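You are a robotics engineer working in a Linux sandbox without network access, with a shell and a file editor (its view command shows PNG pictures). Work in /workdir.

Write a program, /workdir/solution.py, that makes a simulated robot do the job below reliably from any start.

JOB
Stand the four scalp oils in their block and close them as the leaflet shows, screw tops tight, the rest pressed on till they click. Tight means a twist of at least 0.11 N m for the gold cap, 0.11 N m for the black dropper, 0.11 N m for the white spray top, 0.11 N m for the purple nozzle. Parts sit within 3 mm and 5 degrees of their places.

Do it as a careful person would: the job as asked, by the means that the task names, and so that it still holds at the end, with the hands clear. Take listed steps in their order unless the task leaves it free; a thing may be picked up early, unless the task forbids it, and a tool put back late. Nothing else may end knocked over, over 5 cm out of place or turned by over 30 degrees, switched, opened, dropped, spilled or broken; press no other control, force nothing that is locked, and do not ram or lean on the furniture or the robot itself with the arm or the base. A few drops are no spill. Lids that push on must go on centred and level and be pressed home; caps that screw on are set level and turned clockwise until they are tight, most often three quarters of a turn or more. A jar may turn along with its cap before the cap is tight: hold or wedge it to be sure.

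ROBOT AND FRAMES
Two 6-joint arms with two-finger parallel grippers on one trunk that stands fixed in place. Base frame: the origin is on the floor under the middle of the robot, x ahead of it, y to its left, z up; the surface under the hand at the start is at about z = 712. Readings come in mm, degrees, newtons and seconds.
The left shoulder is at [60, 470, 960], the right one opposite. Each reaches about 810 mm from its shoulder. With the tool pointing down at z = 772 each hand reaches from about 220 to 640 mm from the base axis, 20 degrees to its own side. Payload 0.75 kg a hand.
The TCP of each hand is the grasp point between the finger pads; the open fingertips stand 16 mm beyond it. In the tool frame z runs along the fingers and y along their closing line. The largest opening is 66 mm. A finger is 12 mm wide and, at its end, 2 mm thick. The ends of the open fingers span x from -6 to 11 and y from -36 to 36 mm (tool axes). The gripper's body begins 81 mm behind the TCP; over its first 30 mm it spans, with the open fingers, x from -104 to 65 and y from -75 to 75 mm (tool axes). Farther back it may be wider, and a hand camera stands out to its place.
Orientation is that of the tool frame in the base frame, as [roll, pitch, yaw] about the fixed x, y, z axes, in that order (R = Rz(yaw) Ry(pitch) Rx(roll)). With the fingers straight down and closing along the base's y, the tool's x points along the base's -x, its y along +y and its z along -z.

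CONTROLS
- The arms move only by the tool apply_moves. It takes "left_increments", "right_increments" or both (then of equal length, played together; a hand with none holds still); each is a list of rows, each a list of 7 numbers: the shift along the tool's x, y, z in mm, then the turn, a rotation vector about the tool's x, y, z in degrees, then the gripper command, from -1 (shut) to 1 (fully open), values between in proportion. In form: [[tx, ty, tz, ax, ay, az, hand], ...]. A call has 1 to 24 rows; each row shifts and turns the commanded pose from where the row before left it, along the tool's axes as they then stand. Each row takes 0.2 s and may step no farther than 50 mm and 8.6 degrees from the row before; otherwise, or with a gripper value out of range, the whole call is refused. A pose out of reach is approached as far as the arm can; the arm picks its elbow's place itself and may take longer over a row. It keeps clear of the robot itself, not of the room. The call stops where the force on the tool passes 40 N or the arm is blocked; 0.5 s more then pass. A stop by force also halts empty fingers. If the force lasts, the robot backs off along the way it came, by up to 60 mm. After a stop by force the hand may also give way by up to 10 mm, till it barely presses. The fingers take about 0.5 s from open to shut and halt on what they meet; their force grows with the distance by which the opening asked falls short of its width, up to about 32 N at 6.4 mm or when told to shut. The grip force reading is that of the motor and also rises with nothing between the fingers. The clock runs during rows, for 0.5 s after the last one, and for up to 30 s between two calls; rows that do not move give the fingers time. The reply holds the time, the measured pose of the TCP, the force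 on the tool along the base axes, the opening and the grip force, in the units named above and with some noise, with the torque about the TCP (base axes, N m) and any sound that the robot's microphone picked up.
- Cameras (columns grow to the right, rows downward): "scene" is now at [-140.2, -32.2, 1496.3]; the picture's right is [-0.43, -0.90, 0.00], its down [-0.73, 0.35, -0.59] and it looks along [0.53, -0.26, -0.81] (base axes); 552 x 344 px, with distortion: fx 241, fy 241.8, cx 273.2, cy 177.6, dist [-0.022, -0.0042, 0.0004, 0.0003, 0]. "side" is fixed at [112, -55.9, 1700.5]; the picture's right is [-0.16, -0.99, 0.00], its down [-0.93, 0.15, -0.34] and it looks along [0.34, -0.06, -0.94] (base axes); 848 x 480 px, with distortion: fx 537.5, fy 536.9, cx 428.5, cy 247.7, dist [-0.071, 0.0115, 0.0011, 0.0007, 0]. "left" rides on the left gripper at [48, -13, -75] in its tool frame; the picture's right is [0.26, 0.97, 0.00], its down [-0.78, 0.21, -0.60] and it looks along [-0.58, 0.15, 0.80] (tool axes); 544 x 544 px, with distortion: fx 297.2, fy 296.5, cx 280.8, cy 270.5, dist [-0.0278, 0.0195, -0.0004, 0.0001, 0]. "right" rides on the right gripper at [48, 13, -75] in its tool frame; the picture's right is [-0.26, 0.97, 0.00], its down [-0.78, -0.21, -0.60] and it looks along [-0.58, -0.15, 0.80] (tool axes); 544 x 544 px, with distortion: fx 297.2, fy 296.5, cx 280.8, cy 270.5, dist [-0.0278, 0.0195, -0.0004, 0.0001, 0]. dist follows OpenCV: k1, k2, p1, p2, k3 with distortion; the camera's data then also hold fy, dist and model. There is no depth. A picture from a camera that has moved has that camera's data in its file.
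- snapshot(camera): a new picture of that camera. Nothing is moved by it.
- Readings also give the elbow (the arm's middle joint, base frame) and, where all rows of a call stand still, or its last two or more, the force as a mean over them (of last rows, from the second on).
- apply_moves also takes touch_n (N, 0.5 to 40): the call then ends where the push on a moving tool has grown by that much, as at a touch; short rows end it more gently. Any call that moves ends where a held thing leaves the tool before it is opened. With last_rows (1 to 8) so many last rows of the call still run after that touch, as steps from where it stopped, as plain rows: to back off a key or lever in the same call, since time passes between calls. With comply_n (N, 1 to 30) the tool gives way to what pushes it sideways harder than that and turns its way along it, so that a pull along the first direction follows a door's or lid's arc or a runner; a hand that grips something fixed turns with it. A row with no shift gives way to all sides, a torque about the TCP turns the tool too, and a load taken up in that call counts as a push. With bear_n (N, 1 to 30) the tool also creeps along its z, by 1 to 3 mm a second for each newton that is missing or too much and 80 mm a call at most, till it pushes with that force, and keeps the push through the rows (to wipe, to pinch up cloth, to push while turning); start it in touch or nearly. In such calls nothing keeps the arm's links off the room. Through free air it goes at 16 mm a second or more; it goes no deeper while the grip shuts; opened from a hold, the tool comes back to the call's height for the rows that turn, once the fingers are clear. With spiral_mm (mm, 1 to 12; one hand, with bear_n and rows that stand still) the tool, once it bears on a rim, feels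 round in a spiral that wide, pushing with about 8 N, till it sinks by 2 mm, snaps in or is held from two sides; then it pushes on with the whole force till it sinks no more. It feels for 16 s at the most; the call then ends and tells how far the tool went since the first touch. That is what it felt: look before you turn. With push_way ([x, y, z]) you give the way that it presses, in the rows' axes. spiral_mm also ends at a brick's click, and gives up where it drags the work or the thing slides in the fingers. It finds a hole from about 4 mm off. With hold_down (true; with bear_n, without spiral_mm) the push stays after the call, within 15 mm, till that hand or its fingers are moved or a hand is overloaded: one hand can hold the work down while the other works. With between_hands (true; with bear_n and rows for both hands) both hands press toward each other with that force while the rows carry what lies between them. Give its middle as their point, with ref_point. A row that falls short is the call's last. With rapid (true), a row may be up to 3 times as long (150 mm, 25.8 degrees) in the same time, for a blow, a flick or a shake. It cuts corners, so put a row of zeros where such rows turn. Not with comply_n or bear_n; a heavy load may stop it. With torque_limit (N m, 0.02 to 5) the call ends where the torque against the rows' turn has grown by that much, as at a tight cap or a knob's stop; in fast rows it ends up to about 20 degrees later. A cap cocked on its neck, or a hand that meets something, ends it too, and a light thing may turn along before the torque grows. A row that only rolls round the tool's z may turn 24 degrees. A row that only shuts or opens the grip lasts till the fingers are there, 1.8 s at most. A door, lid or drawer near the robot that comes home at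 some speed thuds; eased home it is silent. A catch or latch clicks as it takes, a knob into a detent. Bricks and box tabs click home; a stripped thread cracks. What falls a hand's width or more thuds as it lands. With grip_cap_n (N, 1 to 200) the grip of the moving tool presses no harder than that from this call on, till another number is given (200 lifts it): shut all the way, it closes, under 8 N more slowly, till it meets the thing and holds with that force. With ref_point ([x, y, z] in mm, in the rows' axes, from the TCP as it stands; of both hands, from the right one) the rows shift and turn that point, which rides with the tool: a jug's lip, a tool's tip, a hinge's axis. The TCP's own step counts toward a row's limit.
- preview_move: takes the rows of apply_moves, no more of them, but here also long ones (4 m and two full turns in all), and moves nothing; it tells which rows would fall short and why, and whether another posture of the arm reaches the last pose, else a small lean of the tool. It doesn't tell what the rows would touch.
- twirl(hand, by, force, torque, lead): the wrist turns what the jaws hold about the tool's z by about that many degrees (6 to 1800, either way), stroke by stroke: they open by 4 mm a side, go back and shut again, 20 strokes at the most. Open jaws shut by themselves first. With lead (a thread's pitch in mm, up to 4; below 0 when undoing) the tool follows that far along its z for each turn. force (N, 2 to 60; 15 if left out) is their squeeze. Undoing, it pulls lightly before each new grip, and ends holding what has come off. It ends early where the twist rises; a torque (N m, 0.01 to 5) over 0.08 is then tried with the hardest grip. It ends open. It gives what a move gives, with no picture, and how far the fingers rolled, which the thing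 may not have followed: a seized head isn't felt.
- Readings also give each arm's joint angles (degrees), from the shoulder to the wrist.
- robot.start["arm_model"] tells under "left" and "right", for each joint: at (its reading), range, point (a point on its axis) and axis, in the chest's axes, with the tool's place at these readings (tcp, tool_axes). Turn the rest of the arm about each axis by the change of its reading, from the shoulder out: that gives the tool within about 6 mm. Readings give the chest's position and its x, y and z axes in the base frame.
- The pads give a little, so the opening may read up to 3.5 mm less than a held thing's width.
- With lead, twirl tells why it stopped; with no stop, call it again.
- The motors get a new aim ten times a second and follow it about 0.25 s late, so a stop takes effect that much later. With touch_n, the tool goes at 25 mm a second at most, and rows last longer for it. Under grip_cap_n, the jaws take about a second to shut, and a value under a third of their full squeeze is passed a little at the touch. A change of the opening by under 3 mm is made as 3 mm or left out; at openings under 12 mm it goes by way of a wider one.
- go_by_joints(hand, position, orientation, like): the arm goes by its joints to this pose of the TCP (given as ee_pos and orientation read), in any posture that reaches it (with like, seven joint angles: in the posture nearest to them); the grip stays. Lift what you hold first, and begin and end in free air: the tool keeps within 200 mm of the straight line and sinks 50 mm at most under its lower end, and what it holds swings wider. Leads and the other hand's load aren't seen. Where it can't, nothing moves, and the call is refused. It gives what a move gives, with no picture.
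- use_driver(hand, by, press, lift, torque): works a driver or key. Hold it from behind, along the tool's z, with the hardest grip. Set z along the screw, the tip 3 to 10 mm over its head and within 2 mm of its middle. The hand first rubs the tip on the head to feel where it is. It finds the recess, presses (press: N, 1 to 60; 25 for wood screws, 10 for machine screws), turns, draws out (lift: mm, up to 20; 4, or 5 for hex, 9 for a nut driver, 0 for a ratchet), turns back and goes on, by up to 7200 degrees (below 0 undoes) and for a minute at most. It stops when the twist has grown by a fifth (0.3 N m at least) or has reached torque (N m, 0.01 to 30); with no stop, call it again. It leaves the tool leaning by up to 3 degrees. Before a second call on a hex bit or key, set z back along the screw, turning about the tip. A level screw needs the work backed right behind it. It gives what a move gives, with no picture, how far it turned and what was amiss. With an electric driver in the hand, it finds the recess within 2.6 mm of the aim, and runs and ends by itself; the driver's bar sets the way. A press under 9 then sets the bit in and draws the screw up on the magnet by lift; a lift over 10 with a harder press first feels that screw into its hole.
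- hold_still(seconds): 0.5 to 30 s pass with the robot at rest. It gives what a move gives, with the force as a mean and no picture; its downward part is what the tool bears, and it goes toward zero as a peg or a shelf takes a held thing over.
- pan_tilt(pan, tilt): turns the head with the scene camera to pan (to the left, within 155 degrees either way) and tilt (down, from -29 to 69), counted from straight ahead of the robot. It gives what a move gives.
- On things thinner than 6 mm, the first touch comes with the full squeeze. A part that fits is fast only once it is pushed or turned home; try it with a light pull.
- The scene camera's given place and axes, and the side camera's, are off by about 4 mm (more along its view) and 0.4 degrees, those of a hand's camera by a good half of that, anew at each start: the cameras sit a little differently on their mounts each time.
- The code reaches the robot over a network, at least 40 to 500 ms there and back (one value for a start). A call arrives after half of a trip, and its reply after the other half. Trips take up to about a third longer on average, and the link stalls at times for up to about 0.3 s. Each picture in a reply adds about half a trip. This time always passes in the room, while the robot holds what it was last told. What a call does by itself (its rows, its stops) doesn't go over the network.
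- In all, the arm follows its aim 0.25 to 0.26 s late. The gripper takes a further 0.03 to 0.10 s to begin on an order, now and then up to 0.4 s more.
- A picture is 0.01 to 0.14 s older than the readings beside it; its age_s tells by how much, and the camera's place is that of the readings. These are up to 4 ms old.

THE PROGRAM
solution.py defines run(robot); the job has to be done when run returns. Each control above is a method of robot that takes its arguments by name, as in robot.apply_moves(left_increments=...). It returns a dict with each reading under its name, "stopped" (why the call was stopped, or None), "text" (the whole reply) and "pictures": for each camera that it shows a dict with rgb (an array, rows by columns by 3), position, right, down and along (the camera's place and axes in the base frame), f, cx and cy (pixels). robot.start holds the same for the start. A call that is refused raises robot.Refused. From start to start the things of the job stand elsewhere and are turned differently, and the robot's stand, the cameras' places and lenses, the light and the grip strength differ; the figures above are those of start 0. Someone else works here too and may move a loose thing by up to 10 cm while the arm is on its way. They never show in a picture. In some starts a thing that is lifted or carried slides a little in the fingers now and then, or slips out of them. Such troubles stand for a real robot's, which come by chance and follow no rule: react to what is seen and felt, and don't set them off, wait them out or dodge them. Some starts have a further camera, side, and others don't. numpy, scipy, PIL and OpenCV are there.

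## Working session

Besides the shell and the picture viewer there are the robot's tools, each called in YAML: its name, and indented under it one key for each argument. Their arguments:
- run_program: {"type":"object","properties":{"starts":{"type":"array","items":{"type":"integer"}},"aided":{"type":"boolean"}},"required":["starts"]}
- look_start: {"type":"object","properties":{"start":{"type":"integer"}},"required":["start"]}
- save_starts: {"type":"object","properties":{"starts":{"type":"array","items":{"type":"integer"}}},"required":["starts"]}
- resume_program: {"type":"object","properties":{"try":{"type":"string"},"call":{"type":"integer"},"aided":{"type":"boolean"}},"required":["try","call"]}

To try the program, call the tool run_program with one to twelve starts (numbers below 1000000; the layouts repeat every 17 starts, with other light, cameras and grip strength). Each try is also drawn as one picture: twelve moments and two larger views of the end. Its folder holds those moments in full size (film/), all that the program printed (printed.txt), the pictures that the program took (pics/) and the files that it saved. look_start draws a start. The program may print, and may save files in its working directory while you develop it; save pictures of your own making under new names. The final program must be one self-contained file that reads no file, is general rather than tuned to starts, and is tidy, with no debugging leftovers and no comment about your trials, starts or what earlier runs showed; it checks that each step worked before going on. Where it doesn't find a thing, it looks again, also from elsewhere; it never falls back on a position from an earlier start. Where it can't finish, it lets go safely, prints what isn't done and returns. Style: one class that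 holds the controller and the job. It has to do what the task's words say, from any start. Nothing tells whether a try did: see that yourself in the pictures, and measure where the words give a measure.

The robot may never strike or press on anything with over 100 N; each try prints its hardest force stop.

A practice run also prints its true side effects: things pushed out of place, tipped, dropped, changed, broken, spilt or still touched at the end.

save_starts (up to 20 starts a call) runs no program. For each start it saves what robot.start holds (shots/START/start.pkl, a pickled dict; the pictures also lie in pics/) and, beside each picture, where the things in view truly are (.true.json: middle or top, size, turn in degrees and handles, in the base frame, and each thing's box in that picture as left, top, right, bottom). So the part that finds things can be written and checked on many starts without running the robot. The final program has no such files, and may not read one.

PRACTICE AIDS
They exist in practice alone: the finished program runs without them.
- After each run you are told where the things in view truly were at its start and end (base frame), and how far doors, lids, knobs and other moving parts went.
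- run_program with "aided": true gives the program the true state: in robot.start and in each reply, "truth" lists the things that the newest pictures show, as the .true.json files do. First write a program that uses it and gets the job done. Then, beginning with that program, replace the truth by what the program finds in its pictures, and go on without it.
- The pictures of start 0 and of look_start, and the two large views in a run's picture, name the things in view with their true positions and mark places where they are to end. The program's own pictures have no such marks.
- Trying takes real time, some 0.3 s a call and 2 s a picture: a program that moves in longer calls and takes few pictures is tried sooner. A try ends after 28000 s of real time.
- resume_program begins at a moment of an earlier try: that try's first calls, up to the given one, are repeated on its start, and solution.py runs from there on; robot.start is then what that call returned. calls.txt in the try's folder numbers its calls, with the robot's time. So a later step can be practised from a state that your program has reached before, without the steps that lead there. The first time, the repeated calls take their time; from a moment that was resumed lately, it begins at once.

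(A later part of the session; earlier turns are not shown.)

View /workdir/tmp/a.png

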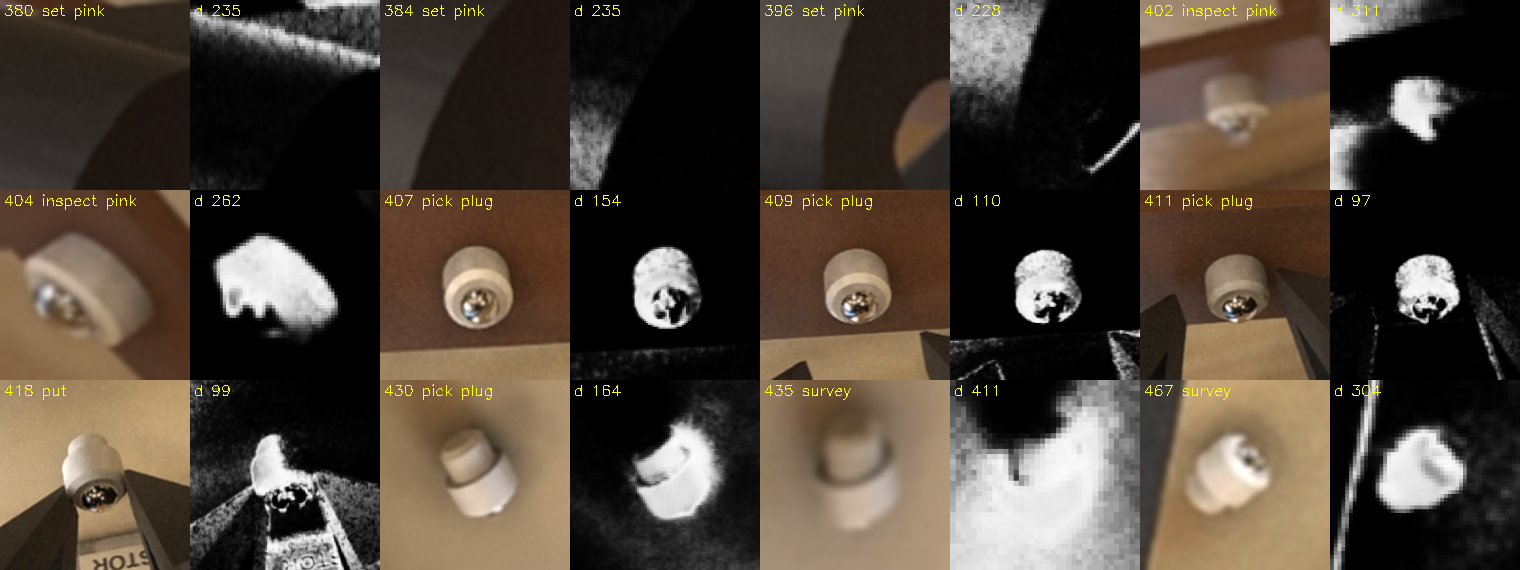

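```bash
cd /workdir && ls && wc -l src/*.py && cat src/n_plan.py
```

```text
dev
pics
runs
shots
solution.py
src
start0
tmp
   176 src/a_geometry.py
    71 src/b_gripper.py
   214 src/c_block.py
   188 src/d_parts.py
   292 src/e_finding.py
   235 src/m_robot.py
   336 src/n_plan.py
   254 src/o_act.py
   232 src/p_close.py
  1998 total

    # ------------------------------------------------------------ planning

    def obstacles(self, *but):
        """Everything known on and around the table, without the given parts."""
        things = [box(shift(500, 0, TABLE - 50), (2000, 3000, 100))] + list(self.fixtures.values())
        if self.block is not None:
            things.append(box(self.block @ shift(0, 0, -BLOCK_SIZE[2] / 2), BLOCK_SIZE))
        for part in (self.stand, *self.parts.values()):
            if part.pose is not None and part.state != 'held' and not any(part is other for other in but):
                things += solids(part, part.pose)
                if part is self.stand:
                    things.append(box(part.pose @ shift(0, 0, 40), (160, 40, 70)))
        return things

    def posture_cost(self, hand, poses, gap, obstacles, rise):
        """The cost of each tool pose, which must also be reachable that much higher."""
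        cost = ramp(np.arccos(np.clip(-poses[:, 2, 2], -1, 1)), 55 * DEG) + ramp(poses[:, 2, 2] - 0.05, 0.07)
        cost[(poses[:, 2, 2] > 0.3) | (poses[:, 2, 3] + (poses[:, 2, :3] @ gripper_points(gap).T).min(1) < TABLE)] = np.inf
        for height, weight in ((0, 1.0), (rise, 0.4)):
            live = np.isfinite(cost)
            cost[live] += weight * strain(self.solve_joints(hand, shift(0, 0, height) @ poses[live]))
        live = np.isfinite(cost)
        cost[live] += crowding(poses[live], gap, obstacles)
        for pose in self.mishaps:
            cost += 4 * np.exp(-ramp(norm((poses - pose)[:, :3, 3]), 60) - ramp(norm((poses - pose)[:, :3, 2]), 0.3))
        return cost

    def grasp_costs(self, part, grasps, places, rise, obstacles, wanted=True):
        """For each place, hand and wanted kind of grasp: the cost of its best copy, and which copy that is."""
        costs = np.full((len(places), len(HANDS), len(grasps), 24), np.inf)
        wanted = np.broadcast_to(wanted, costs.shape[1:3])
        for way, (h, hand) in itertools.product(part.holds, enumerate(HANDS)):
            kinds = [k for k, grasp in enumerate(grasps) if grasp.hold is way and wanted[h, k]]
            if kinds:
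                poses = np.array(places)[:, None, None] @ np.array([grasps[k].poses for k in kinds])
                slant = np.abs(poses[..., 2, 1])
                level = slant < (0.1 if way.square else 0.55)
                cost = np.where(level, ramp(slant, 0.22), np.inf)
                cost[level] += self.posture_cost(hand, poses[level], way.width + 12, obstacles, rise)
                costs[:, h][:, kinds, :cost.shape[2]] = cost
        return costs.min(-1), costs.argmin(-1)

    def free_spots(self, obstacles, count=10):
        """Open places on the table around the block, spread out."""
        spots = self.bare + 20 * UP
        room = clearance(spots[:, None] + vector(*grid((-30, 30), (-30, 30)), 0), obstacles[1:])
        spots, chosen = spots[room >= min(45, np.percentile(room, 85))], []
        while len(chosen) < min(count, len(spots)):
            apart = norm(spots[:, None] - chosen).min(1) if chosen else -norm(spots - [330, 0, TABLE])
            chosen.append(spots[apart.argmax()])
        return np.array(chosen)

    def plan(self, part, goal, rise, later=None):
        """The first transfer on the cheapest way to the goal, by way of the table if need be.

        With later, the obstacles of a later time, it is the transfer to make now so that the rest can wait."""
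        grasps, now = grasps_of(part), self.obstacles(part)
        places, states = [part.pose, goal], [part.state, 'set']
        costs, copies = map(np.concatenate, zip(self.grasp_costs(part, grasps, [part.pose], self.rise_of(part), now),
                                                self.grasp_costs(part, grasps, [goal], rise, later or now)))
        extra = np.array([grasp.cost for grasp in grasps]) + 4.0
        if later or (costs[0] + costs[1] + extra).min() > 9:
            obstacles = now + (later or [])[1:]
            for x, y, _ in self.free_spots(obstacles):
                yaws = np.arange(0, part.period, 30) * DEG if 'standing' in part.rests else []
                places += [standing_pose(part, x, y, yaw) for yaw in yaws]
                states += ['standing'] * len(yaws)
                yaws = np.arange(0, 360, 24) * DEG if part.pose[2, 2] < 0.5 else []
                places += [lying_pose(part, x, y, yaw) for yaw in yaws]
                states += ['lying'] * len(yaws)
            if len(places) > 2:
                wanted = (costs < costs.min((1, 2), keepdims=True) + 3).any(0)
                more = self.grasp_costs(part, grasps, places[2:], 50, obstacles, wanted)
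                costs, copies = np.concatenate([costs, more[0]]), np.concatenate([copies, more[1]])
        steps = np.array([(cost + costs + extra).min((1, 2)) for cost in costs])
        if later:
            steps[0, 1] = np.inf
        left = np.where(np.arange(len(places)) == 1, 0, np.inf)
        for _ in range(2):
            left = np.minimum(left, (steps + left).min(1))
        to = 1 + (steps[0] + left)[1:].argmin()
        if not np.isfinite(steps[0, to] + left[to]):
            raise Failed(f'no way was found to move the {part.name}')
        h, k = np.unravel_index((costs[0] + costs[to] + extra).argmin(), costs[0].shape)
        grasp = grasps[k].poses[copies[0, h, k]]
        return Record(hand=HANDS[h], hold=grasps[k].hold, lean=grasps[k].lean, grasp=grasp, state=states[to],
                      place=places[to] @ grasps[k].poses[copies[to, h, k]] @ inverse(grasp), cost=steps[0, to] + left[to])

    def reach_cost(self, part, obstacles):
        """What the easiest grasp of the part costs among these obstacles."""
        grasps = grasps_of(part)
        return (self.grasp_costs(part, grasps, [part.pose], 45, obstacles)[0] + [g.cost for g in grasps]).min()

    def rise_of(self, part):
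        """How far the part must be lifted to come free."""
        return 15 - part.low if part.state in ('racked', 'set') and part.low < -20 else 45

    # ------------------------------------------------------------ going places

    def carried_points(self, hand):
        arm = self.arms[hand]
        points = gripper_points(arm.gap if arm.load is None else arm.load.hold.width)
        return points if arm.load is None else np.r_[points, apply(arm.load.pose, arm.load.part.points)]

    def keep_upright(self, hand, goals):
        """Turns the tool about the wrist so that the bottle in it stays upright."""
        arm = self.arms[hand]
        poses = tool_at(hand, goals, arm.error) @ shift(0, 0, -HAND_LENGTH)
        axes = poses[:, :3, :3] @ arm.load.pose[:3, 2]
        righting = Rotation.from_rotvec(unit(np.cross(axes, UP)) * angle_between(axes, UP)[:, None])
        poses[:, :3, :3] = righting.as_matrix() @ poses[:, :3, :3]
        return self.solve_joints(hand, poses @ shift(0, 0, HAND_LENGTH))

    def raised(self, hand, q, height):
        """The posture with the tool that much higher, drawn in toward the shoulder if that is out of reach."""
        pose = shift(0, 0, height) @ tool_at(hand, q, self.arms[hand].error)
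        inward = -np.array([np.cos(q[0]), np.sin(q[0]), 0])
        options = self.solve_joints(hand, shift(inward * np.arange(0, 60, 10)[:, None]) @ pose)
        good = (joint_room(options) > 0) & (np.abs(options - q).max(1) < 70 * DEG)
        return options[good.argmax()] if good.any() else q - [0, min(height / 400, 0.5), 0, 0, 0, 0]

    def route(self, hand, end):
        """Joint goals to the end posture that pass over everything on the table."""
        arm, points, obstacles = self.arms[hand], self.carried_points(hand), self.obstacles()
        upright = arm.load is not None and arm.load.part.period == 90 and arm.load.upright
        lowest = [apply(tool_at(hand, q, arm.error), points)[:, 2].min() for q in (arm.goal, end)]
        needed = min(25, clearance(apply(tool_at(hand, np.array([arm.goal, end]), arm.error), points), obstacles).min() - 4)
        best = None
        for level, pull in itertools.product((135, 165, 210, 270), (0, 25)):
            ups = [self.raised(hand, q, TABLE + level - low) if low < TABLE + level else q
                   for q, low in zip((arm.goal, end), lowest)]
            middle = (ups[0] + ups[1]) / 2 + np.array([0, -pull, pull, 0, 0, 0]) * DEG
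            stations = [arm.goal, ups[0], *([middle] if pull else []), ups[1], end]
            legs = [self.joint_path(hand, a, b) for a, b in zip(stations, stations[1:]) if np.abs(a - b).max() > 1e-6]
            goals = np.concatenate(legs or [[end]])
            if upright:
                goals[:-1] = self.keep_upright(hand, goals)[:-1]
            fine = np.r_[goals, (goals[1:] + goals[:-1]) / 2]
            room = clearance(apply(tool_at(hand, fine, arm.error), points), obstacles).min()
            smooth = np.abs(np.diff(np.r_[[arm.goal], goals], axis=0)).max() < 45 * DEG
            score = room if smooth and joint_room(goals).min() > -3 * DEG else -np.inf
            if best is None or score > best[0]:
                best = (score, goals)
            if score >= needed:
                break
        if best[0] < min(needed, 6):
            raise Failed('no free way for the arm')
        return best[1]

    def travel(self, hand, end, gap=None, rest=1):
        """Takes the arm to a posture, after the other one has made room."""
        if self.active not in (None, hand):
            self.park(self.active)
        self.active = hand
        self.move(hand, self.route(hand, end), gap=gap, rest=rest)
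        if norm(self.shortfall(hand)[:3]) > 10:
            self.take_aim(hand)
            self.move(hand, [end], rest=rest)
        self.trim(hand, 0.7)

    def park(self, hand):
        self.active = None
        self.travel(hand, self.solve_joints(hand, tool_pose(SHOULDER[hand] + [240, 20 * SIDE[hand], 60], 0)), rest=0)
        self.active = None

    def slide(self, hand, pose, pace=15.0, **options):
        """Moves the tool straight to the pose."""
        self.move(hand, self.line_path(hand, pose, pace), **options)

    def settle(self, hand, pose, point=(0, 0, 12), tolerance=0.9, tries=5):
        """Repeats the aim until the given point of the tool is where the pose puts it."""
        arm, point = self.arms[hand], np.r_[point, 1]
        goal = self.solve_joints(hand, pose)
        for _ in range(tries):
            off = ((self.tool(hand) - pose) @ point)[:3]
            if norm(off * [1, 1, 0.7]) < tolerance:
                break
            self.trim(hand, 0.35)
            arm.goal, arm.way = goal, np.clip((goal - self.joints(hand)) / (0.06 * DEG), -1, 1)
            self.move(hand, [goal], rest=0)

    # ------------------------------------------------------------ finding things

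    def look(self, hand):
        """A picture with its colours sorted."""
        picture = self.snapshot(hand)
        picture.shares = colour_shares(picture, self.arms[hand].table)
        return picture

    def looks(self, target, distance, directions, *but):
        """Pictures of the target, as nearly as may be from each direction in turn, by the hand that gets there best."""
        for toward in directions:
            options = []
            for hand in HANDS:
                poses = view_poses(hand, target, distance * np.array([0.85, 1, 1.25]), range(-45, 76, 15),
                                   range(-180, 180, 30), range(-90, 91, 30))
                q, eyes = self.solve_joints(hand, poses), (poses @ CAMERA_MOUNT[hand])[:, :3, 3]
                cost = (strain(q) + ramp(angle_between(eyes - target, np.array(toward, float)), 10 * DEG)
                        + ramp(norm(eyes - target) - distance, distance / 5) + 0.3 * norm(q - self.arms[hand].goal)
                        + 12 * hidden(eyes, target, self.obstacles(*but)[1:]) + 1.5 * (hand != self.active))
                live = np.isfinite(cost)
                room = clearance(apply(poses[live], gripper_points(OPEN)), self.obstacles())
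                cost[live] += np.where(room > 35, 0, np.inf)
                options.append((cost.min(), hand, q[cost.argmin()]))
            cost, hand, q = min(options, key=lambda option: option[0])
            if np.isfinite(cost):
                self.travel(hand, q, gap=OPEN, rest=2)
                yield self.look(hand)

    def survey(self):
        """Looks over the whole workplace, maps what stands on it and gives the pictures."""
        far, near = ((70, (-0.55, 0, 0.83), 400), (-130, (0.1, 0, 1), 320))
        aside, self.surveys = (0, 70, -70)[self.surveys % 3], self.surveys + 1
        stations = [(y + aside, *way) for y in (230, 20, -190, -400) for way in (far, near)]
        stations.append((-540, -40 + aside, (-0.2, 0.45, 0.87), 400))
        if 'clutter' not in self.fixtures:
            self.fixtures['low'] = box(shift(600, 0, TABLE), (900, 2000, 250))
            self.fixtures['far'] = box(self.block @ shift(650, 0, 0), (1000, 2000, 520))
        pictures, points = [], []
        for y, x, toward, distance in stations:
            for first in self.looks(apply(self.block, np.array([[x, y, -BLOCK_SIZE[2]]]))[0], distance, [toward]):
                stereo, across = [first], unit(first.camera[:3, 0] * [1, 1, 0])
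                for way in (across, np.cross(UP, across)):
                    self.slide(first.hand, shift(way * -28 * np.sign(way[0])) @ first.tool, rest=2)
                    stereo.append(self.snapshot(first.hand))
                pictures.append(first)
                points.append(surface_points(stereo))
        self.fixtures.pop('low', None)
        self.fixtures.pop('far', None)
        self.clutter = np.concatenate(points)
        self.tidy_clutter(self.obstacles())
        spots = apply(self.block, vector(*grid(np.arange(-190, 61, 20), np.arange(-340, 301, 20)), -BLOCK_SIZE[2]))
        likes = [picture.shares['table'] / np.float32(255) for picture in pictures]
        bare = colour_support(pictures, likes, spots[:, None] + vector(*grid((-30, 0, 30), (-30, 0, 30)), 0)).mean(1)
        self.bare = spots[bare > min(0.45, np.median(bare))]
        return pictures

    def tidy_clutter(self, known):
        """Drops the mapped points that belong to known things."""
        self.clutter = self.clutter[clearance(self.clutter[:, None], [o for o in known if o.field is None]) > 15]
        self.fixtures['clutter'] = cloud(self.clutter)

    def sightings(self, part, pictures, *guesses):
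        """Where the pictures may show the part, the likeliest first: on the table, in the stand or in its place."""
        obstacles, (x, y) = self.obstacles(part), self.block[:2, 3]
        spots = vector(*np.meshgrid(np.arange(170, x + 340, 4), np.arange(y - 560, y + 440, 4)), 0)
        fits = search(pictures, part, spots, obstacles)
        places = [(guess.state, guess.pose) for guess in guesses]
        if part.racks and self.stand.pose is not None:
            places += [('racked', pose) for pose in self.stand.pose @ STAND_HOLES]
        if part.seat is not None and (part.seat.on is None or self.parts[part.seat.on].done):
            places.append(('set', self.seat_of(part)))
        for state, pose in places:
            fits.append(fit_part(best_views(pictures, middle_of(part, pose), obstacles, 4), part, pose, SPREAD[state], obstacles))
            fits[-1].state = state
        for fit in fits:
            fit.score = fit.support * min(fit.sight / 1.2, 1)
        return sorted(fits, key=lambda fit: -fit.score * nearness(part, middle_of(part, fit.pose)))

    def locate(self, part, pictures):
        """Finds the part in the pictures and makes sure of it with two close looks."""
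        if part.last is not None:
            pictures = [*pictures, *self.looks(part.last, 280, ((-0.4, 0, 1), (0.2, 0.4, 1), (0.2, -0.4, 1)))]
        guesses = [fit for fit in self.sightings(part, pictures) if fit.score > 0.15]
        for _ in range(4):
            if not guesses:
                break
            guess = guesses[0]
            middle, axis = middle_of(part, guess.pose), guess.pose[:3, 2] * [1, 1, 0]
            axis = unit(axis) if guess.state == 'lying' else np.array([0, 0.7, 0])
            guesses = [other for other in guesses if norm(middle_of(part, other.pose) - middle) > 25]
            close = list(self.looks(middle, 160 + part.stride * 6, np.array([axis, -axis]) + [-0.15, 0, 1], part))
            if not close:
                continue
            fit = self.sightings(part, close, guess)[0]
            if fit.score < 0.55:
                continue
            self.tidy_clutter(solids(part, guess.pose))
            if norm(middle_of(part, fit.pose) - middle) > 25:
                guesses.insert(0, fit)
                continue
            part.pose, part.state = fit.pose, fit.state
            if part.plain and fit.state != 'set':
                self.tell_ends(part, close)
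            self.tidy_clutter(solids(part, part.pose))
            return True
        return False

    def tell_ends(self, part, pictures):
        """Finds out which end of a plain cap is open, with more looks at its ends if need be."""
        obstacles, axis = self.obstacles(part), part.pose[:3, 2]
        ways = [axis * side + UP * rise for rise in (0.6, 1) for side in (1, -1)]
        if part.state == 'standing':
            ways = [(-0.3, 0, 1), (0.3, 0, 1), (0, 0.3, 1)]
        evidence = sum(upright_evidence(picture, part, part.pose, obstacles) for picture in pictures)
        more = self.looks(middle_of(part), 150, ways, part)
        while abs(evidence) < 0.95 and (picture := next(more, None)):
            pose = fit_part([picture], part, part.pose, SPREAD[part.state], obstacles).pose
            evidence += upright_evidence(picture, part, pose, obstacles)
        if evidence < 0:
            turned = part.pose @ shift(0, 0, part.high) @ turn('x', np.pi)
            part.pose = fit_part(pictures, part, turned, SPREAD[part.state], obstacles).pose

    def find_missing(self):
        """Finds everything whose place is unknown, looking over the workplace up to three times."""
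        for _ in range(3):
            missing = [part for part in (self.stand, *self.parts.values()) if part.pose is None and part.state != 'held']
            if missing:
                pictures = self.survey()
                missing = [part for part in missing if not self.locate(part, pictures)]
            if not missing:
                return
        raise GivenUp('not found: ' + ', '.join(part.name for part in missing))

    def forget(self, part):
        """Marks the part's place as unknown; with a racked part, that of the stand and all in it."""
        rack = [self.stand] + [other for other in self.parts.values() if other.state == 'racked']
        for lost in rack if any(part is other for other in rack) else [part]:
            self.clutter = np.r_[self.clutter, np.repeat(apply(lost.pose, lost.skin), 8, 0)]
            lost.last, lost.pose, lost.state = middle_of(lost), None, None

    def check_place(self, part, picture):
        """Fails if the picture should show the part and doesn't."""
        obstacles = self.obstacles(part)
        fit = fit_part([picture], part, part.pose, SPREAD[part.state], obstacles, reaches=(6, 3))
        colour = colour_support([picture], [likeness(picture, part)], apply(part.pose, part.skin), obstacles).mean()
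        if fit.sight > 0.5 and fit.support < 0.15 and colour < 0.3:
            self.forget(part)
            raise Failed(f'the {part.name} is not where it was')

    def check_around(self, picture):
        """Checks the places of the loose things near the hand."""
        for part in (self.stand, *self.parts.values()):
            if part.state in ('standing', 'lying') and norm(middle_of(part) - picture.tool[:3, 3]) < 220:
                self.check_place(part, picture)
```

```bash
cd /workdir && cat src/o_act.py
```

```text
    # ------------------------------------------------------------ picking and placing

    def grip(self, hand, gap):
        self.play(hand, [], gap=gap, rest=2)

    def hover(self, grasp):
        """The tool's pose before and after a grasp."""
        return shift(0, 0, 35) @ grasp @ shift(0, 0, -25)

    def refit(self, part, pictures):
        """Measures a resting part afresh; fails if it isn't there in the last picture."""
        known = (part, part.pose, SPREAD[part.state], self.obstacles(part))
        last = fit_part(pictures[-1:], *known, reaches=(7, 3, 2), doubt=0.5)
        if last.support < 0.8:
            last = max(last, fit_part(pictures[-1:], *known, reaches=(14, 7, 3, 2)), key=lambda fit: fit.support)
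        if last.sight > 0.4:
            moved = norm(middle_of(part, last.pose) - middle_of(part))
            if last.support < 0.45 or moved > (10 if len(pictures) == 1 else 5):
                self.forget(part)
                raise self.mishap(pictures[-1].hand, f'the {part.name} is not where it was')
            part.pose = fit_part(pictures, *known, reaches=(5, 3, 2), doubt=0.5, start=last.pose).pose

    def pick(self, part, move):
        hand, way = move.hand, move.hold
        arm, rise = self.arms[hand], self.rise_of(part)
        self.travel(hand, self.solve_joints(hand, self.hover(part.pose @ move.grasp)), gap=OPEN)
        pictures = [self.look(hand)]
        self.refit(part, pictures)
        self.check_around(pictures[0])
        for height, pace in ((20, 15), (0, 7)):
            self.slide(hand, shift(0, 0, height) @ part.pose @ move.grasp, pace, gap=way.width + 12)
            self.trim(hand, 0.4)
            pictures.append(self.look(hand))
            self.refit(part, pictures)
        tool = part.pose @ move.grasp
        self.settle(hand, tool)
        self.grip(hand, way.width - part.squeeze)
        gap = self.reply[hand + '_finger_gap']
        if not way.width - min(4.5, part.squeeze - 1.5) < gap < way.width + 2:
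            self.forget(part)
            raise Failed(f'the {part.name} was not gripped')
        pose = in_fingers(inverse(self.tool(hand)) @ part.pose, move.grasp)
        arm.load = Record(part=part, hold=way, pose=pose, taken=pose, upright=part.pose[2, 2] > 0.5, views=[],
                          origin=(part.pose, part.state), spread='held', least_gap=gap - min(2.5, 0.6 * (gap - arm.gap)))
        part.state = 'held'
        self.slide(hand, shift(0, 0, rise) @ tool, pace=10)

    def look_at_load(self, hand):
        """Measures how the part sits in the fingers; gives the picture, with the part masked out."""
        load, picture = self.arms[hand].load, self.look(hand)
        view = Record(**{**vars(picture), 'camera': inverse(picture.tool) @ picture.camera})
        stay = fit_held([view], load, load.taken, load.spread, load.pose)
        if stay.support < 0.7:
            down = unit(-picture.tool[2, :3] * [1, 0, 1])
            slides = [shift(down * way) @ PADS @ turn('y', angle * DEG) @ inverse(PADS) @ load.pose
                      for way in (0, 4, 8, 13, -4) for angle in (0, -12, 12, -26, 26)]
            slid = max((fit_held([view], load, pose, 'slid', pose) for pose in slides), key=lambda fit: fit.support)
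            if slid.support > max(stay.support + 0.2, 0.55):
                load.pose = slid.pose
                self.loosen(load)
        load.views = load.views[-3:] + [view]
        load.pose = fit_held(load.views, load, load.taken, load.spread, load.pose).pose
        mask = np.ones(picture.clear.shape, np.uint8)
        for solid in load.part.pieces:
            fill_hull(mask, project(picture, apply(picture.tool @ load.pose, solid.points)), 0)
        picture.clear = picture.clear * cv2.erode(mask, np.ones((11, 11)))
        return picture

    @staticmethod
    def loosen(load):
        """Notes that the part may have moved in the fingers."""
        load.taken, load.spread, load.views = load.pose, 'slid', []

    def easiest(self, hand, places, rise, extra=0.0):
        """Of the places for the held part, the one that suits the arm best, and its cost."""
        load = self.arms[hand].load
        tools = np.array(places) @ inverse(load.pose)
        costs = self.posture_cost(hand, tools, load.hold.width + 12, self.obstacles(), rise)
        costs += extra + 0.5 * norm(self.solve_joints(hand, tools) - self.arms[hand].goal)
        return costs.argmin(), costs.min()

    def check_reach(self, hand, place):
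        """Fails if the arm cannot put the held part on the place as it now sits in the fingers."""
        load = self.arms[hand].load
        tool = place @ inverse(load.pose)
        room = clearance(apply(tool, gripper_points(load.hold.width)), self.obstacles())
        if room < 0 or joint_room(self.solve_joints(hand, tool)) < -DEG:
            raise Failed(f'the {load.part.name} has slid in the fingers')

    def bring(self, hand, place, rise):
        """Carries the held part to that far above the place."""
        self.travel(hand, self.solve_joints(hand, shift(0, 0, rise) @ place @ inverse(self.arms[hand].load.pose)))

    def poise(self, hand, place, height, tolerance):
        """Holds the part's foot still at that height over the place."""
        load = self.arms[hand].load
        tool = shift(0, 0, height) @ place @ inverse(load.pose)
        self.slide(hand, tool, pace=10, rest=0)
        foot = load.part.low if height > -load.part.low else 0
        self.settle(hand, tool, (load.pose @ [0, 0, foot, 1])[:3], tolerance)

    def height_over(self, hand, place):
        return (self.tool(hand) @ self.arms[hand].load.pose - place)[2, 3]

    def sink(self, hand, place, heights):
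        """Lowers the held part to each height over the place in turn; False where something holds it up."""
        for k, height in enumerate(heights):
            self.slide(hand, shift(0, 0, height) @ place @ inverse(self.arms[hand].load.pose), pace=4, rest=0)
            if self.height_over(hand, place) > height + (2.2 if k else 1.4):
                return False
        return True

    def release(self, hand, state):
        arm = self.arms[hand]
        load, arm.load = arm.load, None
        load.part.pose, load.part.state = self.tool(hand) @ load.pose, state
        self.let_go(hand, load.hold.width + 12)

    def let_go(self, hand, gap):
        """Eases the push, opens the fingers and lifts them away."""
        arm = self.arms[hand]
        arm.goal, arm.way = self.joints(hand), np.zeros(6)
        self.move(hand, [arm.goal], rest=0)
        self.grip(hand, gap)
        self.withdraw(hand)

    def withdraw(self, hand):
        """Lifts the open fingers off a part."""
        tool = self.tool(hand)
        self.slide(hand, shift(0, 0, 20) @ tool, pace=10, rest=0)
        self.slide(hand, self.hover(tool), pace=10)

    def put_down(self, hand, place, state):
        """Sets the held part down on the table or back in the stand."""
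        part = self.arms[hand].load.part
        self.bring(hand, place, 30 - part.low * (state == 'racked'))
        self.look_at_load(hand)
        self.check_reach(hand, place)
        if state == 'racked':
            self.poise(hand, place, 4 - part.low, 0.7)
        self.poise(hand, place, 5, 1.5)
        self.sink(hand, place, (1.5, -1, -3.5))
        self.release(hand, state)
        part.pose = place

    def free_hand(self, hand):
        """Puts what the hand holds on a free spot, or back where it came from."""
        load = self.arms[hand].load
        part, options = load.part, [load.origin] if load.origin[1] != 'set' else []
        self.look_at_load(hand)
        for (x, y, _), state in itertools.product(self.free_spots(self.obstacles()), part.rests):
            if state == 'standing' or not (part.period == 90 and load.upright):
                options += [(pose @ turn('z', spin), state) for pose in resting_poses(part, state, x, y)[::2]
                            for spin in np.arange(0, 360, 90 if part.period == 90 else 30 if state == 'lying' else 360) * DEG]
        lying = np.array([state == 'lying' for _, state in options])
        best, cost = self.easiest(hand, [pose for pose, _ in options], 50, 4.0 * lying * part.plain)
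        if not np.isfinite(cost):
            raise Failed(f'no place was found for the {part.name}')
        self.put_down(hand, *options[best])

    # ------------------------------------------------------------ setting parts on

    def seat_of(self, part):
        """Where the part rests once it is set on."""
        base = self.block if part.seat.on is None else self.parts[part.seat.on].pose
        return base @ shift(0, part.seat.aside, part.seat.rest)

    def measure_seat(self, part, pictures):
        """The part's seat as the pictures show it, measured on each thing under it in turn."""
        if part.seat.on is None:
            below = fit_pocket(pictures, self.block, part.seat.aside, self.obstacles(part)[1:])
            return below @ shift(0, part.seat.aside, part.seat.rest)
        base = self.parts[part.seat.on]
        guess = self.measure_seat(base, pictures) @ shift(0, 0, base.seat.home - base.seat.rest)
        fit = fit_part(pictures, base, guess, SPREAD['set'], self.obstacles(base), reaches=(6, 3, 2), slack=0)
        return (fit.pose if fit.support > 0.3 else guess) @ shift(0, 0, part.seat.rest)

    def side_views(self, hand, picture, place):
        """Two tool poses beside the present one from which the camera sees the place past the held part."""
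        part, moves = self.arms[hand].load.part, np.r_[CIRCLE * 30, CIRCLE * 16]
        rim = place[:3, 3] + UP * (part.seat.gates[0] + part.low) + np.r_[CIRCLE * 12, CIRCLE * 22 - 14 * UP]
        poses = shift(moves) @ picture.tool
        seen = sample(picture.clear, project(picture, rim, shift(moves) @ picture.camera)).mean(1) + 0.1
        free = clearance(apply(poses, self.carried_points(hand)), self.obstacles()) > 6
        worth = seen * free * (joint_room(self.solve_joints(hand, poses)) > 2 * DEG)
        first = (worth * norm(moves) ** 0.3).argmax()
        second = (worth * norm(moves - moves[first]) ** 0.5).argmax()
        return [poses[k] for k in (first, second) if worth[k] > 0]

    def aim_at_seat(self, hand, pictures, place):
        """Looks again at the held part and its seat; gives the place measured afresh, turned as before."""
        part = self.arms[hand].load.part
        pictures.append(self.look_at_load(hand))
        del pictures[3:-2]
        measured = self.measure_seat(part, pictures)
        yaw = wrap(step_of(measured @ inverse(place))[5], 90 * DEG) if part.period == 90 else 0.0
        place = shift(measured[:3, 3]) @ turn('z', yaw) @ shift(-place[:3, 3]) @ place
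        self.check_reach(hand, place)
        return place

    def feel_in(self, hand, place, height):
        """Circles the held part with a light push on an edge; gives the place under it if it drops to the height."""
        load = self.arms[hand].load
        ring = np.r_[CIRCLE, CIRCLE] * np.interp(np.arange(24), (0, 11, 17, 23), (1, 2.2, 2.2, 0))[:, None]
        self.move(hand, self.solve_joints(hand, shift(ring + height * UP) @ place @ inverse(load.pose)), rest=0)
        x, y, z = (self.tool(hand) @ load.pose - place)[:3, 3]
        return shift(x, y, 0) @ place if z < height + 1.5 else None

    def pass_gate(self, hand, pictures, place, gate):
        """Lowers the held part past an edge, after the last one to its rest; where it catches, it tries round about."""
        load = self.arms[hand].load
        heights, last = gate - np.array([2.2, 4.5]), gate == load.part.seat.gates[-1]
        if last:
            heights = np.r_[heights, np.arange(gate - 8, 2, -6)]
        for k in range(load.part.tries):
            self.poise(hand, place, gate + 4.5, 2)
            place = self.aim_at_seat(hand, pictures, place)
            spot = shift((k > 1) * min(0.4 + k / 5, 2) * vector(np.cos(2.4 * k), np.sin(2.4 * k), 0)) @ place
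            self.poise(hand, spot, gate + 2.5, 0.6 if last else 1.5)
            if self.sink(hand, spot, heights):
                return spot
            if last and self.height_over(hand, spot) > gate - 2.5:
                spot = self.feel_in(hand, spot, gate - 3.8)
                if spot is not None and self.sink(hand, spot, heights[1:]):
                    return spot
            self.loosen(load)
        raise self.mishap(hand, f'the {load.part.name} would not go on')

    def insert(self, hand):
        """Sets the held part on its seat, presses it home if it is one that clicks, and lets go.

        A screw cap is never drawn back once it is over the neck: its thread may lift the bottle."""
        part = self.arms[hand].load.part
        gates, places = part.seat.gates, self.seat_of(part) @ turn('z', np.arange(0, 360, max(part.period, 5)) * DEG)
        best, cost = self.easiest(hand, places, part.seat.rise)
        if not cost < 25:
            raise Failed(f'the {part.name} is held badly for its place')
        self.bring(hand, places[best], part.seat.rise)
        pictures, self.clicked = [self.look_at_load(hand)], False
        for pose in self.side_views(hand, pictures[0], places[best]):
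            self.slide(hand, pose)
            pictures.append(self.look_at_load(hand))
        place = self.aim_at_seat(hand, pictures, places[best])
        self.poise(hand, place, part.seat.rise - 4, 3)
        for gate in gates:
            place = self.pass_gate(hand, pictures, place, gate)
        self.sink(hand, place, (0.5, -2))
        self.look_at_load(hand)
        if not part.seat.screws and self.height_over(hand, place) > min(gates[-1] / 2, 4.5):
            raise Failed(f'the {part.name} did not go all the way down')
        self.press(hand, part.seat.forces)
        self.release(hand, 'set')
        part.pose = self.seat_of(part)
```

```bash
cd /workdir && cat src/p_close.py
```

```text
    # ------------------------------------------------------------ screwing and pressing

    def plan_strokes(self, part, leans=range(-60, 61, 10)):
        """The hand, the grasp and the angles about the cap's axis for the longest easy stroke."""
        way, obstacles, best = part.holds[0], self.obstacles(part), None
        angles = np.arange(0, -720, -7.5) * DEG
        for hand, grasp in itertools.product(HANDS, grasps_of(part)):
            if grasp.hold is not way or grasp.past < max(way.pasts) or round(grasp.lean / DEG) not in leans:
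                continue
            poses = part.pose @ turn('z', angles) @ grasp.poses[0]
            q = self.solve_joints(hand, poses)
            costs = self.posture_cost(hand, poses, way.width + 10, obstacles, 30)
            costs[1:][np.abs(np.diff(q, axis=0)).max(1) > 25 * DEG] = np.inf
            for count in (5, 7, 9, 13, 17, 23):
                windows = np.lib.stride_tricks.sliding_window_view(costs, count).max(1)
                score = windows.min() + 25 / (count - 1) + 3 * abs(grasp.lean)
                if best is None or score < best.score:
                    first = windows.argmin()
                    best = Record(score=score, hand=hand, hold=way, lean=grasp.lean, grasp=grasp.poses[0],
                                  angles=angles[first:first + count])
        if not np.isfinite(best.score):
            raise Failed(f'no way was found to turn the {part.name}')
        return best

    def seated_height(self, part, pictures):
        """The part's pose on its seat and how far above home it is; fails if it isn't there."""
        rest = self.measure_seat(part, pictures)
        fits = [fit_part(pictures, part, rest @ shift(0, 0, z), (0.7, 0.7, 4, DEG, DEG, 3 * DEG), self.obstacles(part),
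                         reaches=(7, 4, 2)) for z in (0, part.seat.home - part.seat.rest, 7)]
        fit = max(fits, key=lambda fit: fit.support)
        if fit.sight > 0.3 and fit.support < 0.35:
            self.forget(part)
            raise Failed(f'the {part.name} is not on its place')
        return fit.pose, (inverse(rest) @ fit.pose)[2, 3] + part.seat.rest - part.seat.home

    def screw(self, part):
        """Turns the cap clockwise, stroke by stroke, until the twist stops two strokes in a row, and draws it up."""
        move = self.plan_strokes(part)
        hand, width = move.hand, move.hold.width
        poses = part.pose @ turn('z', move.angles) @ move.grasp
        self.travel(hand, self.solve_joints(hand, self.hover(poses[0])), gap=OPEN)
        pose, _ = self.seated_height(part, [self.look(hand)])
        poses = shift((pose - part.pose)[:3, 3]) @ poses
        goals = self.solve_joints(hand, poses)
        self.slide(hand, shift(0, 0, 20) @ poses[0], gap=width + 12, rest=0)
        self.slide(hand, poses[0], pace=7, rest=0)
        stops, twist, friction = 0, 0.0, None
        for _ in range(int(640 * DEG / np.ptp(move.angles)) + 7):
            self.settle(hand, poses[0], tolerance=1.3, tries=2)
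            if stops >= 2 and friction is None:
                friction = self.turn_slowly(hand, goals)
                self.turn_back(hand, goals, width)
            self.grip(hand, width - part.squeeze)
            if self.reply[hand + '_finger_gap'] < width - 4.5:
                self.forget(part)
                raise Failed(f'the {part.name} was not gripped')
            if stops >= 2:
                twist, stops = np.sort(self.turn_slowly(hand, goals) - friction)[-3], 1
            else:
                stopped = self.play(hand, goals[1:], push=3, torque_limit=(0.08, TIGHT + 0.01)[stops], rest=0)
                stops = stops + 1 if stopped and 'torque' in stopped else 0
            self.turn_back(hand, goals, width)
            if twist >= TIGHT:
                break
        self.withdraw(hand)
        if twist < TIGHT:
            raise Failed(f'the {part.name} did not get tight')

    def turn_slowly(self, hand, goals):
        """Turns 30 degrees in small steps and gives the twist after each; on a tight cap the pads slide."""
        twists = []
        for goal in np.stack([(goals[:4] + goals[1:5]) / 2, goals[1:5]], 1).reshape(-1, 6):
            self.move(hand, [goal], push=3, rest=0)
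            twists.append(self.reply[hand + '_torque'][2])
        return np.array(twists)

    def turn_back(self, hand, goals, width):
        """Opens the fingers and goes back to the start of the stroke."""
        self.grip(hand, width + 10)
        back = goals[norm(goals - self.joints(hand)).argmin()::-1]
        self.move(hand, np.r_[back[:-1:2], back[-1:]], rest=0)

    def press(self, hand, forces):
        """Pushes down, harder each time, until there is a click or the fingers slide."""
        arm, tool = self.arms[hand], self.tool(hand)
        q = self.solve_joints(hand, tool)
        for force in forces:
            if self.clicked or norm((tool - self.tool(hand))[:3, 3]) > 5:
                break
            arm.goal, arm.way = q, np.clip((self.solve_joints(hand, shift(0, 0, -1) @ tool) - q) / (0.03 * DEG), -1, 1)
            if self.play(hand, [q], push=force, rest=2):
                break

    def push_home(self, part):
        """Presses the part on its seat with the fingertips until it clicks."""
        gap, top = 0.57 * part.holds[0].width, part.pieces[0].points[:, 2].max()
        lean, heading = (angles * DEG for angles in grid(range(-60, 61, 10), range(0, 360, 15)))
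        corner = np.clip(lean / (20 * DEG), -1, 1) * PAD_HALF
        poses = part.pose @ tool_pose(top * UP, heading, lean) @ shift(-PAD_X - corner, 0, -TIP)
        costs = np.array([self.posture_cost(hand, poses, gap, self.obstacles(part), 30) + 3 * abs(lean) for hand in HANDS])
        h, k = np.unravel_index(costs.argmin(), costs.shape)
        hand = HANDS[h]
        if not np.isfinite(costs[h, k]):
            raise Failed(f'no way was found to press the {part.name}')
        self.travel(hand, self.solve_joints(hand, self.hover(poses[k])), gap=OPEN)
        pose, height = self.seated_height(part, [self.look(hand)])
        if height > 4.5:
            raise Failed(f'the {part.name} is not level on its place')
        tool = shift((pose - part.pose)[:3, 3]) @ poses[k]
        self.slide(hand, shift(0, 0, 15) @ tool, gap=gap, rest=3)
        self.slide(hand, shift(0, 0, 5) @ tool, pace=5, rest=0)
        self.settle(hand, shift(0, 0, 5) @ tool, (0, 0, TIP), 0.7)
        self.slide(hand, shift(0, 0, -2) @ tool, pace=4)
        self.press(hand, part.seat.forces)
        self.let_go(hand, part.holds[0].width + 12)
        if not self.clicked:
            raise Failed(f'the {part.name} did not click')

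    # ------------------------------------------------------------ the job

    def inspect(self, part):
        """Looks at the part on its seat from two sides; fails unless it is home."""
        middle = middle_of(part, self.seat_of(part)) + UP * (20 if part.seat.on is None else 0)
        _, height = self.seated_height(part, list(self.looks(middle, 170, ((-0.7, 0.4, 0.7), (-0.7, -0.4, 0.7)), part)))
        if not -4.5 < height < 2.5:
            raise Failed(f'the {part.name} is {height:.1f} mm off its height')

    def transfer(self, part, later=None):
        """Takes the part to its seat, or to a place on the table from which that goes better."""
        move = self.plan(part, self.goal_of(part), part.seat.rise, later)
        self.pick(part, move)
        if move.state == 'set':
            self.insert(move.hand)
        else:
            self.put_down(move.hand, move.place, move.state)

    def goal_of(self, part):
        """Where the part will be set on, once all under it is home."""
        base = self.parts.get(part.seat.on)
        below = self.block if base is None else self.goal_of(base) @ shift(0, 0, base.seat.home - base.seat.rest)
        return below @ shift(0, part.seat.aside, part.seat.rest)

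    def home_of(self, part):
        return self.goal_of(part) @ shift(0, 0, part.seat.home - part.seat.rest)

    def fetch_early(self, part):
        """Moves the part to an open place if the filled block would stand in the way of taking it."""
        parts = list(self.parts.values())
        earlier = parts[:[other is part for other in parts].index(True)]
        later = self.obstacles(part, *earlier) + [thing for other in earlier for thing in solids(other, self.home_of(other))]
        now = self.reach_cost(part, self.obstacles(part))
        if part.state != 'racked' and self.reach_cost(part, later) > max(now + 1, 3):
            self.transfer(part, later)

    def mount(self, part):
        """Does the leaflet's step for the part and checks it."""
        for _ in range(4):
            if part.state != 'set':
                self.transfer(part)
        if part.state != 'set':
            raise Failed(f'the {part.name} did not get to its place')
        if part.seat.screws:
            self.screw(part)
        if part.seat.forces and not self.clicked:
            self.push_home(part)
        self.inspect(part)
        part.pose, part.done = self.home_of(part), True

    def make_safe(self):
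        """Brings the working hand out from among the things, and empties it."""
        hand = self.active
        if hand is None:
            return
        arm = self.arms[hand]
        if arm.load is None:
            self.grip(hand, min(max(arm.gap, self.reply[hand + '_finger_gap'] + 8), OPEN))
        arm.goal = self.joints(hand)
        rise = 50 - (arm.load.part.low if arm.load else 0)
        path = self.line_path(hand, shift(0, 0, rise) @ self.tool(hand), 10)
        if joint_room(path).min() < -2 * DEG:
            path = self.joint_path(hand, arm.goal, self.raised(hand, arm.goal, rise), 12)
        self.play(hand, path)
        if arm.load is not None:
            part = arm.load.part
            self.free_hand(hand)
            if part.plain:
                self.forget(part)

    def persist(self, step, *arguments):
        """Does a step; after a failure it frees the hand, finds what is missing and tries again."""
        for attempt in range(8):
            try:
                if attempt:
                    self.make_safe()
                    self.find_missing()
                return step(*arguments)
            except (Failed, self.robot.Refused) as trouble:
                print(f'{self.reply["time_s"]:.0f} s: {trouble}')
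        raise GivenUp('a step failed too often')

    def prepare(self):
        for hand in HANDS:
            self.park(hand)
        for hand in HANDS:
            if self.arms[hand].table is None:
                self.learn_arm(hand)

    def assemble(self):
        self.prepare()
        self.persist(self.find_missing)
        for part in self.parts.values():
            self.persist(self.fetch_early, part)
        for part in self.parts.values():
            self.persist(self.mount, part)

    def work(self):
        try:
            self.assemble()
        except (Failed, GivenUp, self.robot.Refused) as trouble:
            print('Stopped:', trouble)
        for step in (self.make_safe, lambda: self.active and self.park(self.active)):
            try:
                step()
            except (Failed, self.robot.Refused) as trouble:
                print('While clearing the hands:', trouble)
        left = [part.name for part in self.parts.values() if not part.done]
        print('Not done: ' + ', '.join(left) if left else 'All four oils stand closed in their block.')


def run(robot):
    OilSet(robot).work()
```

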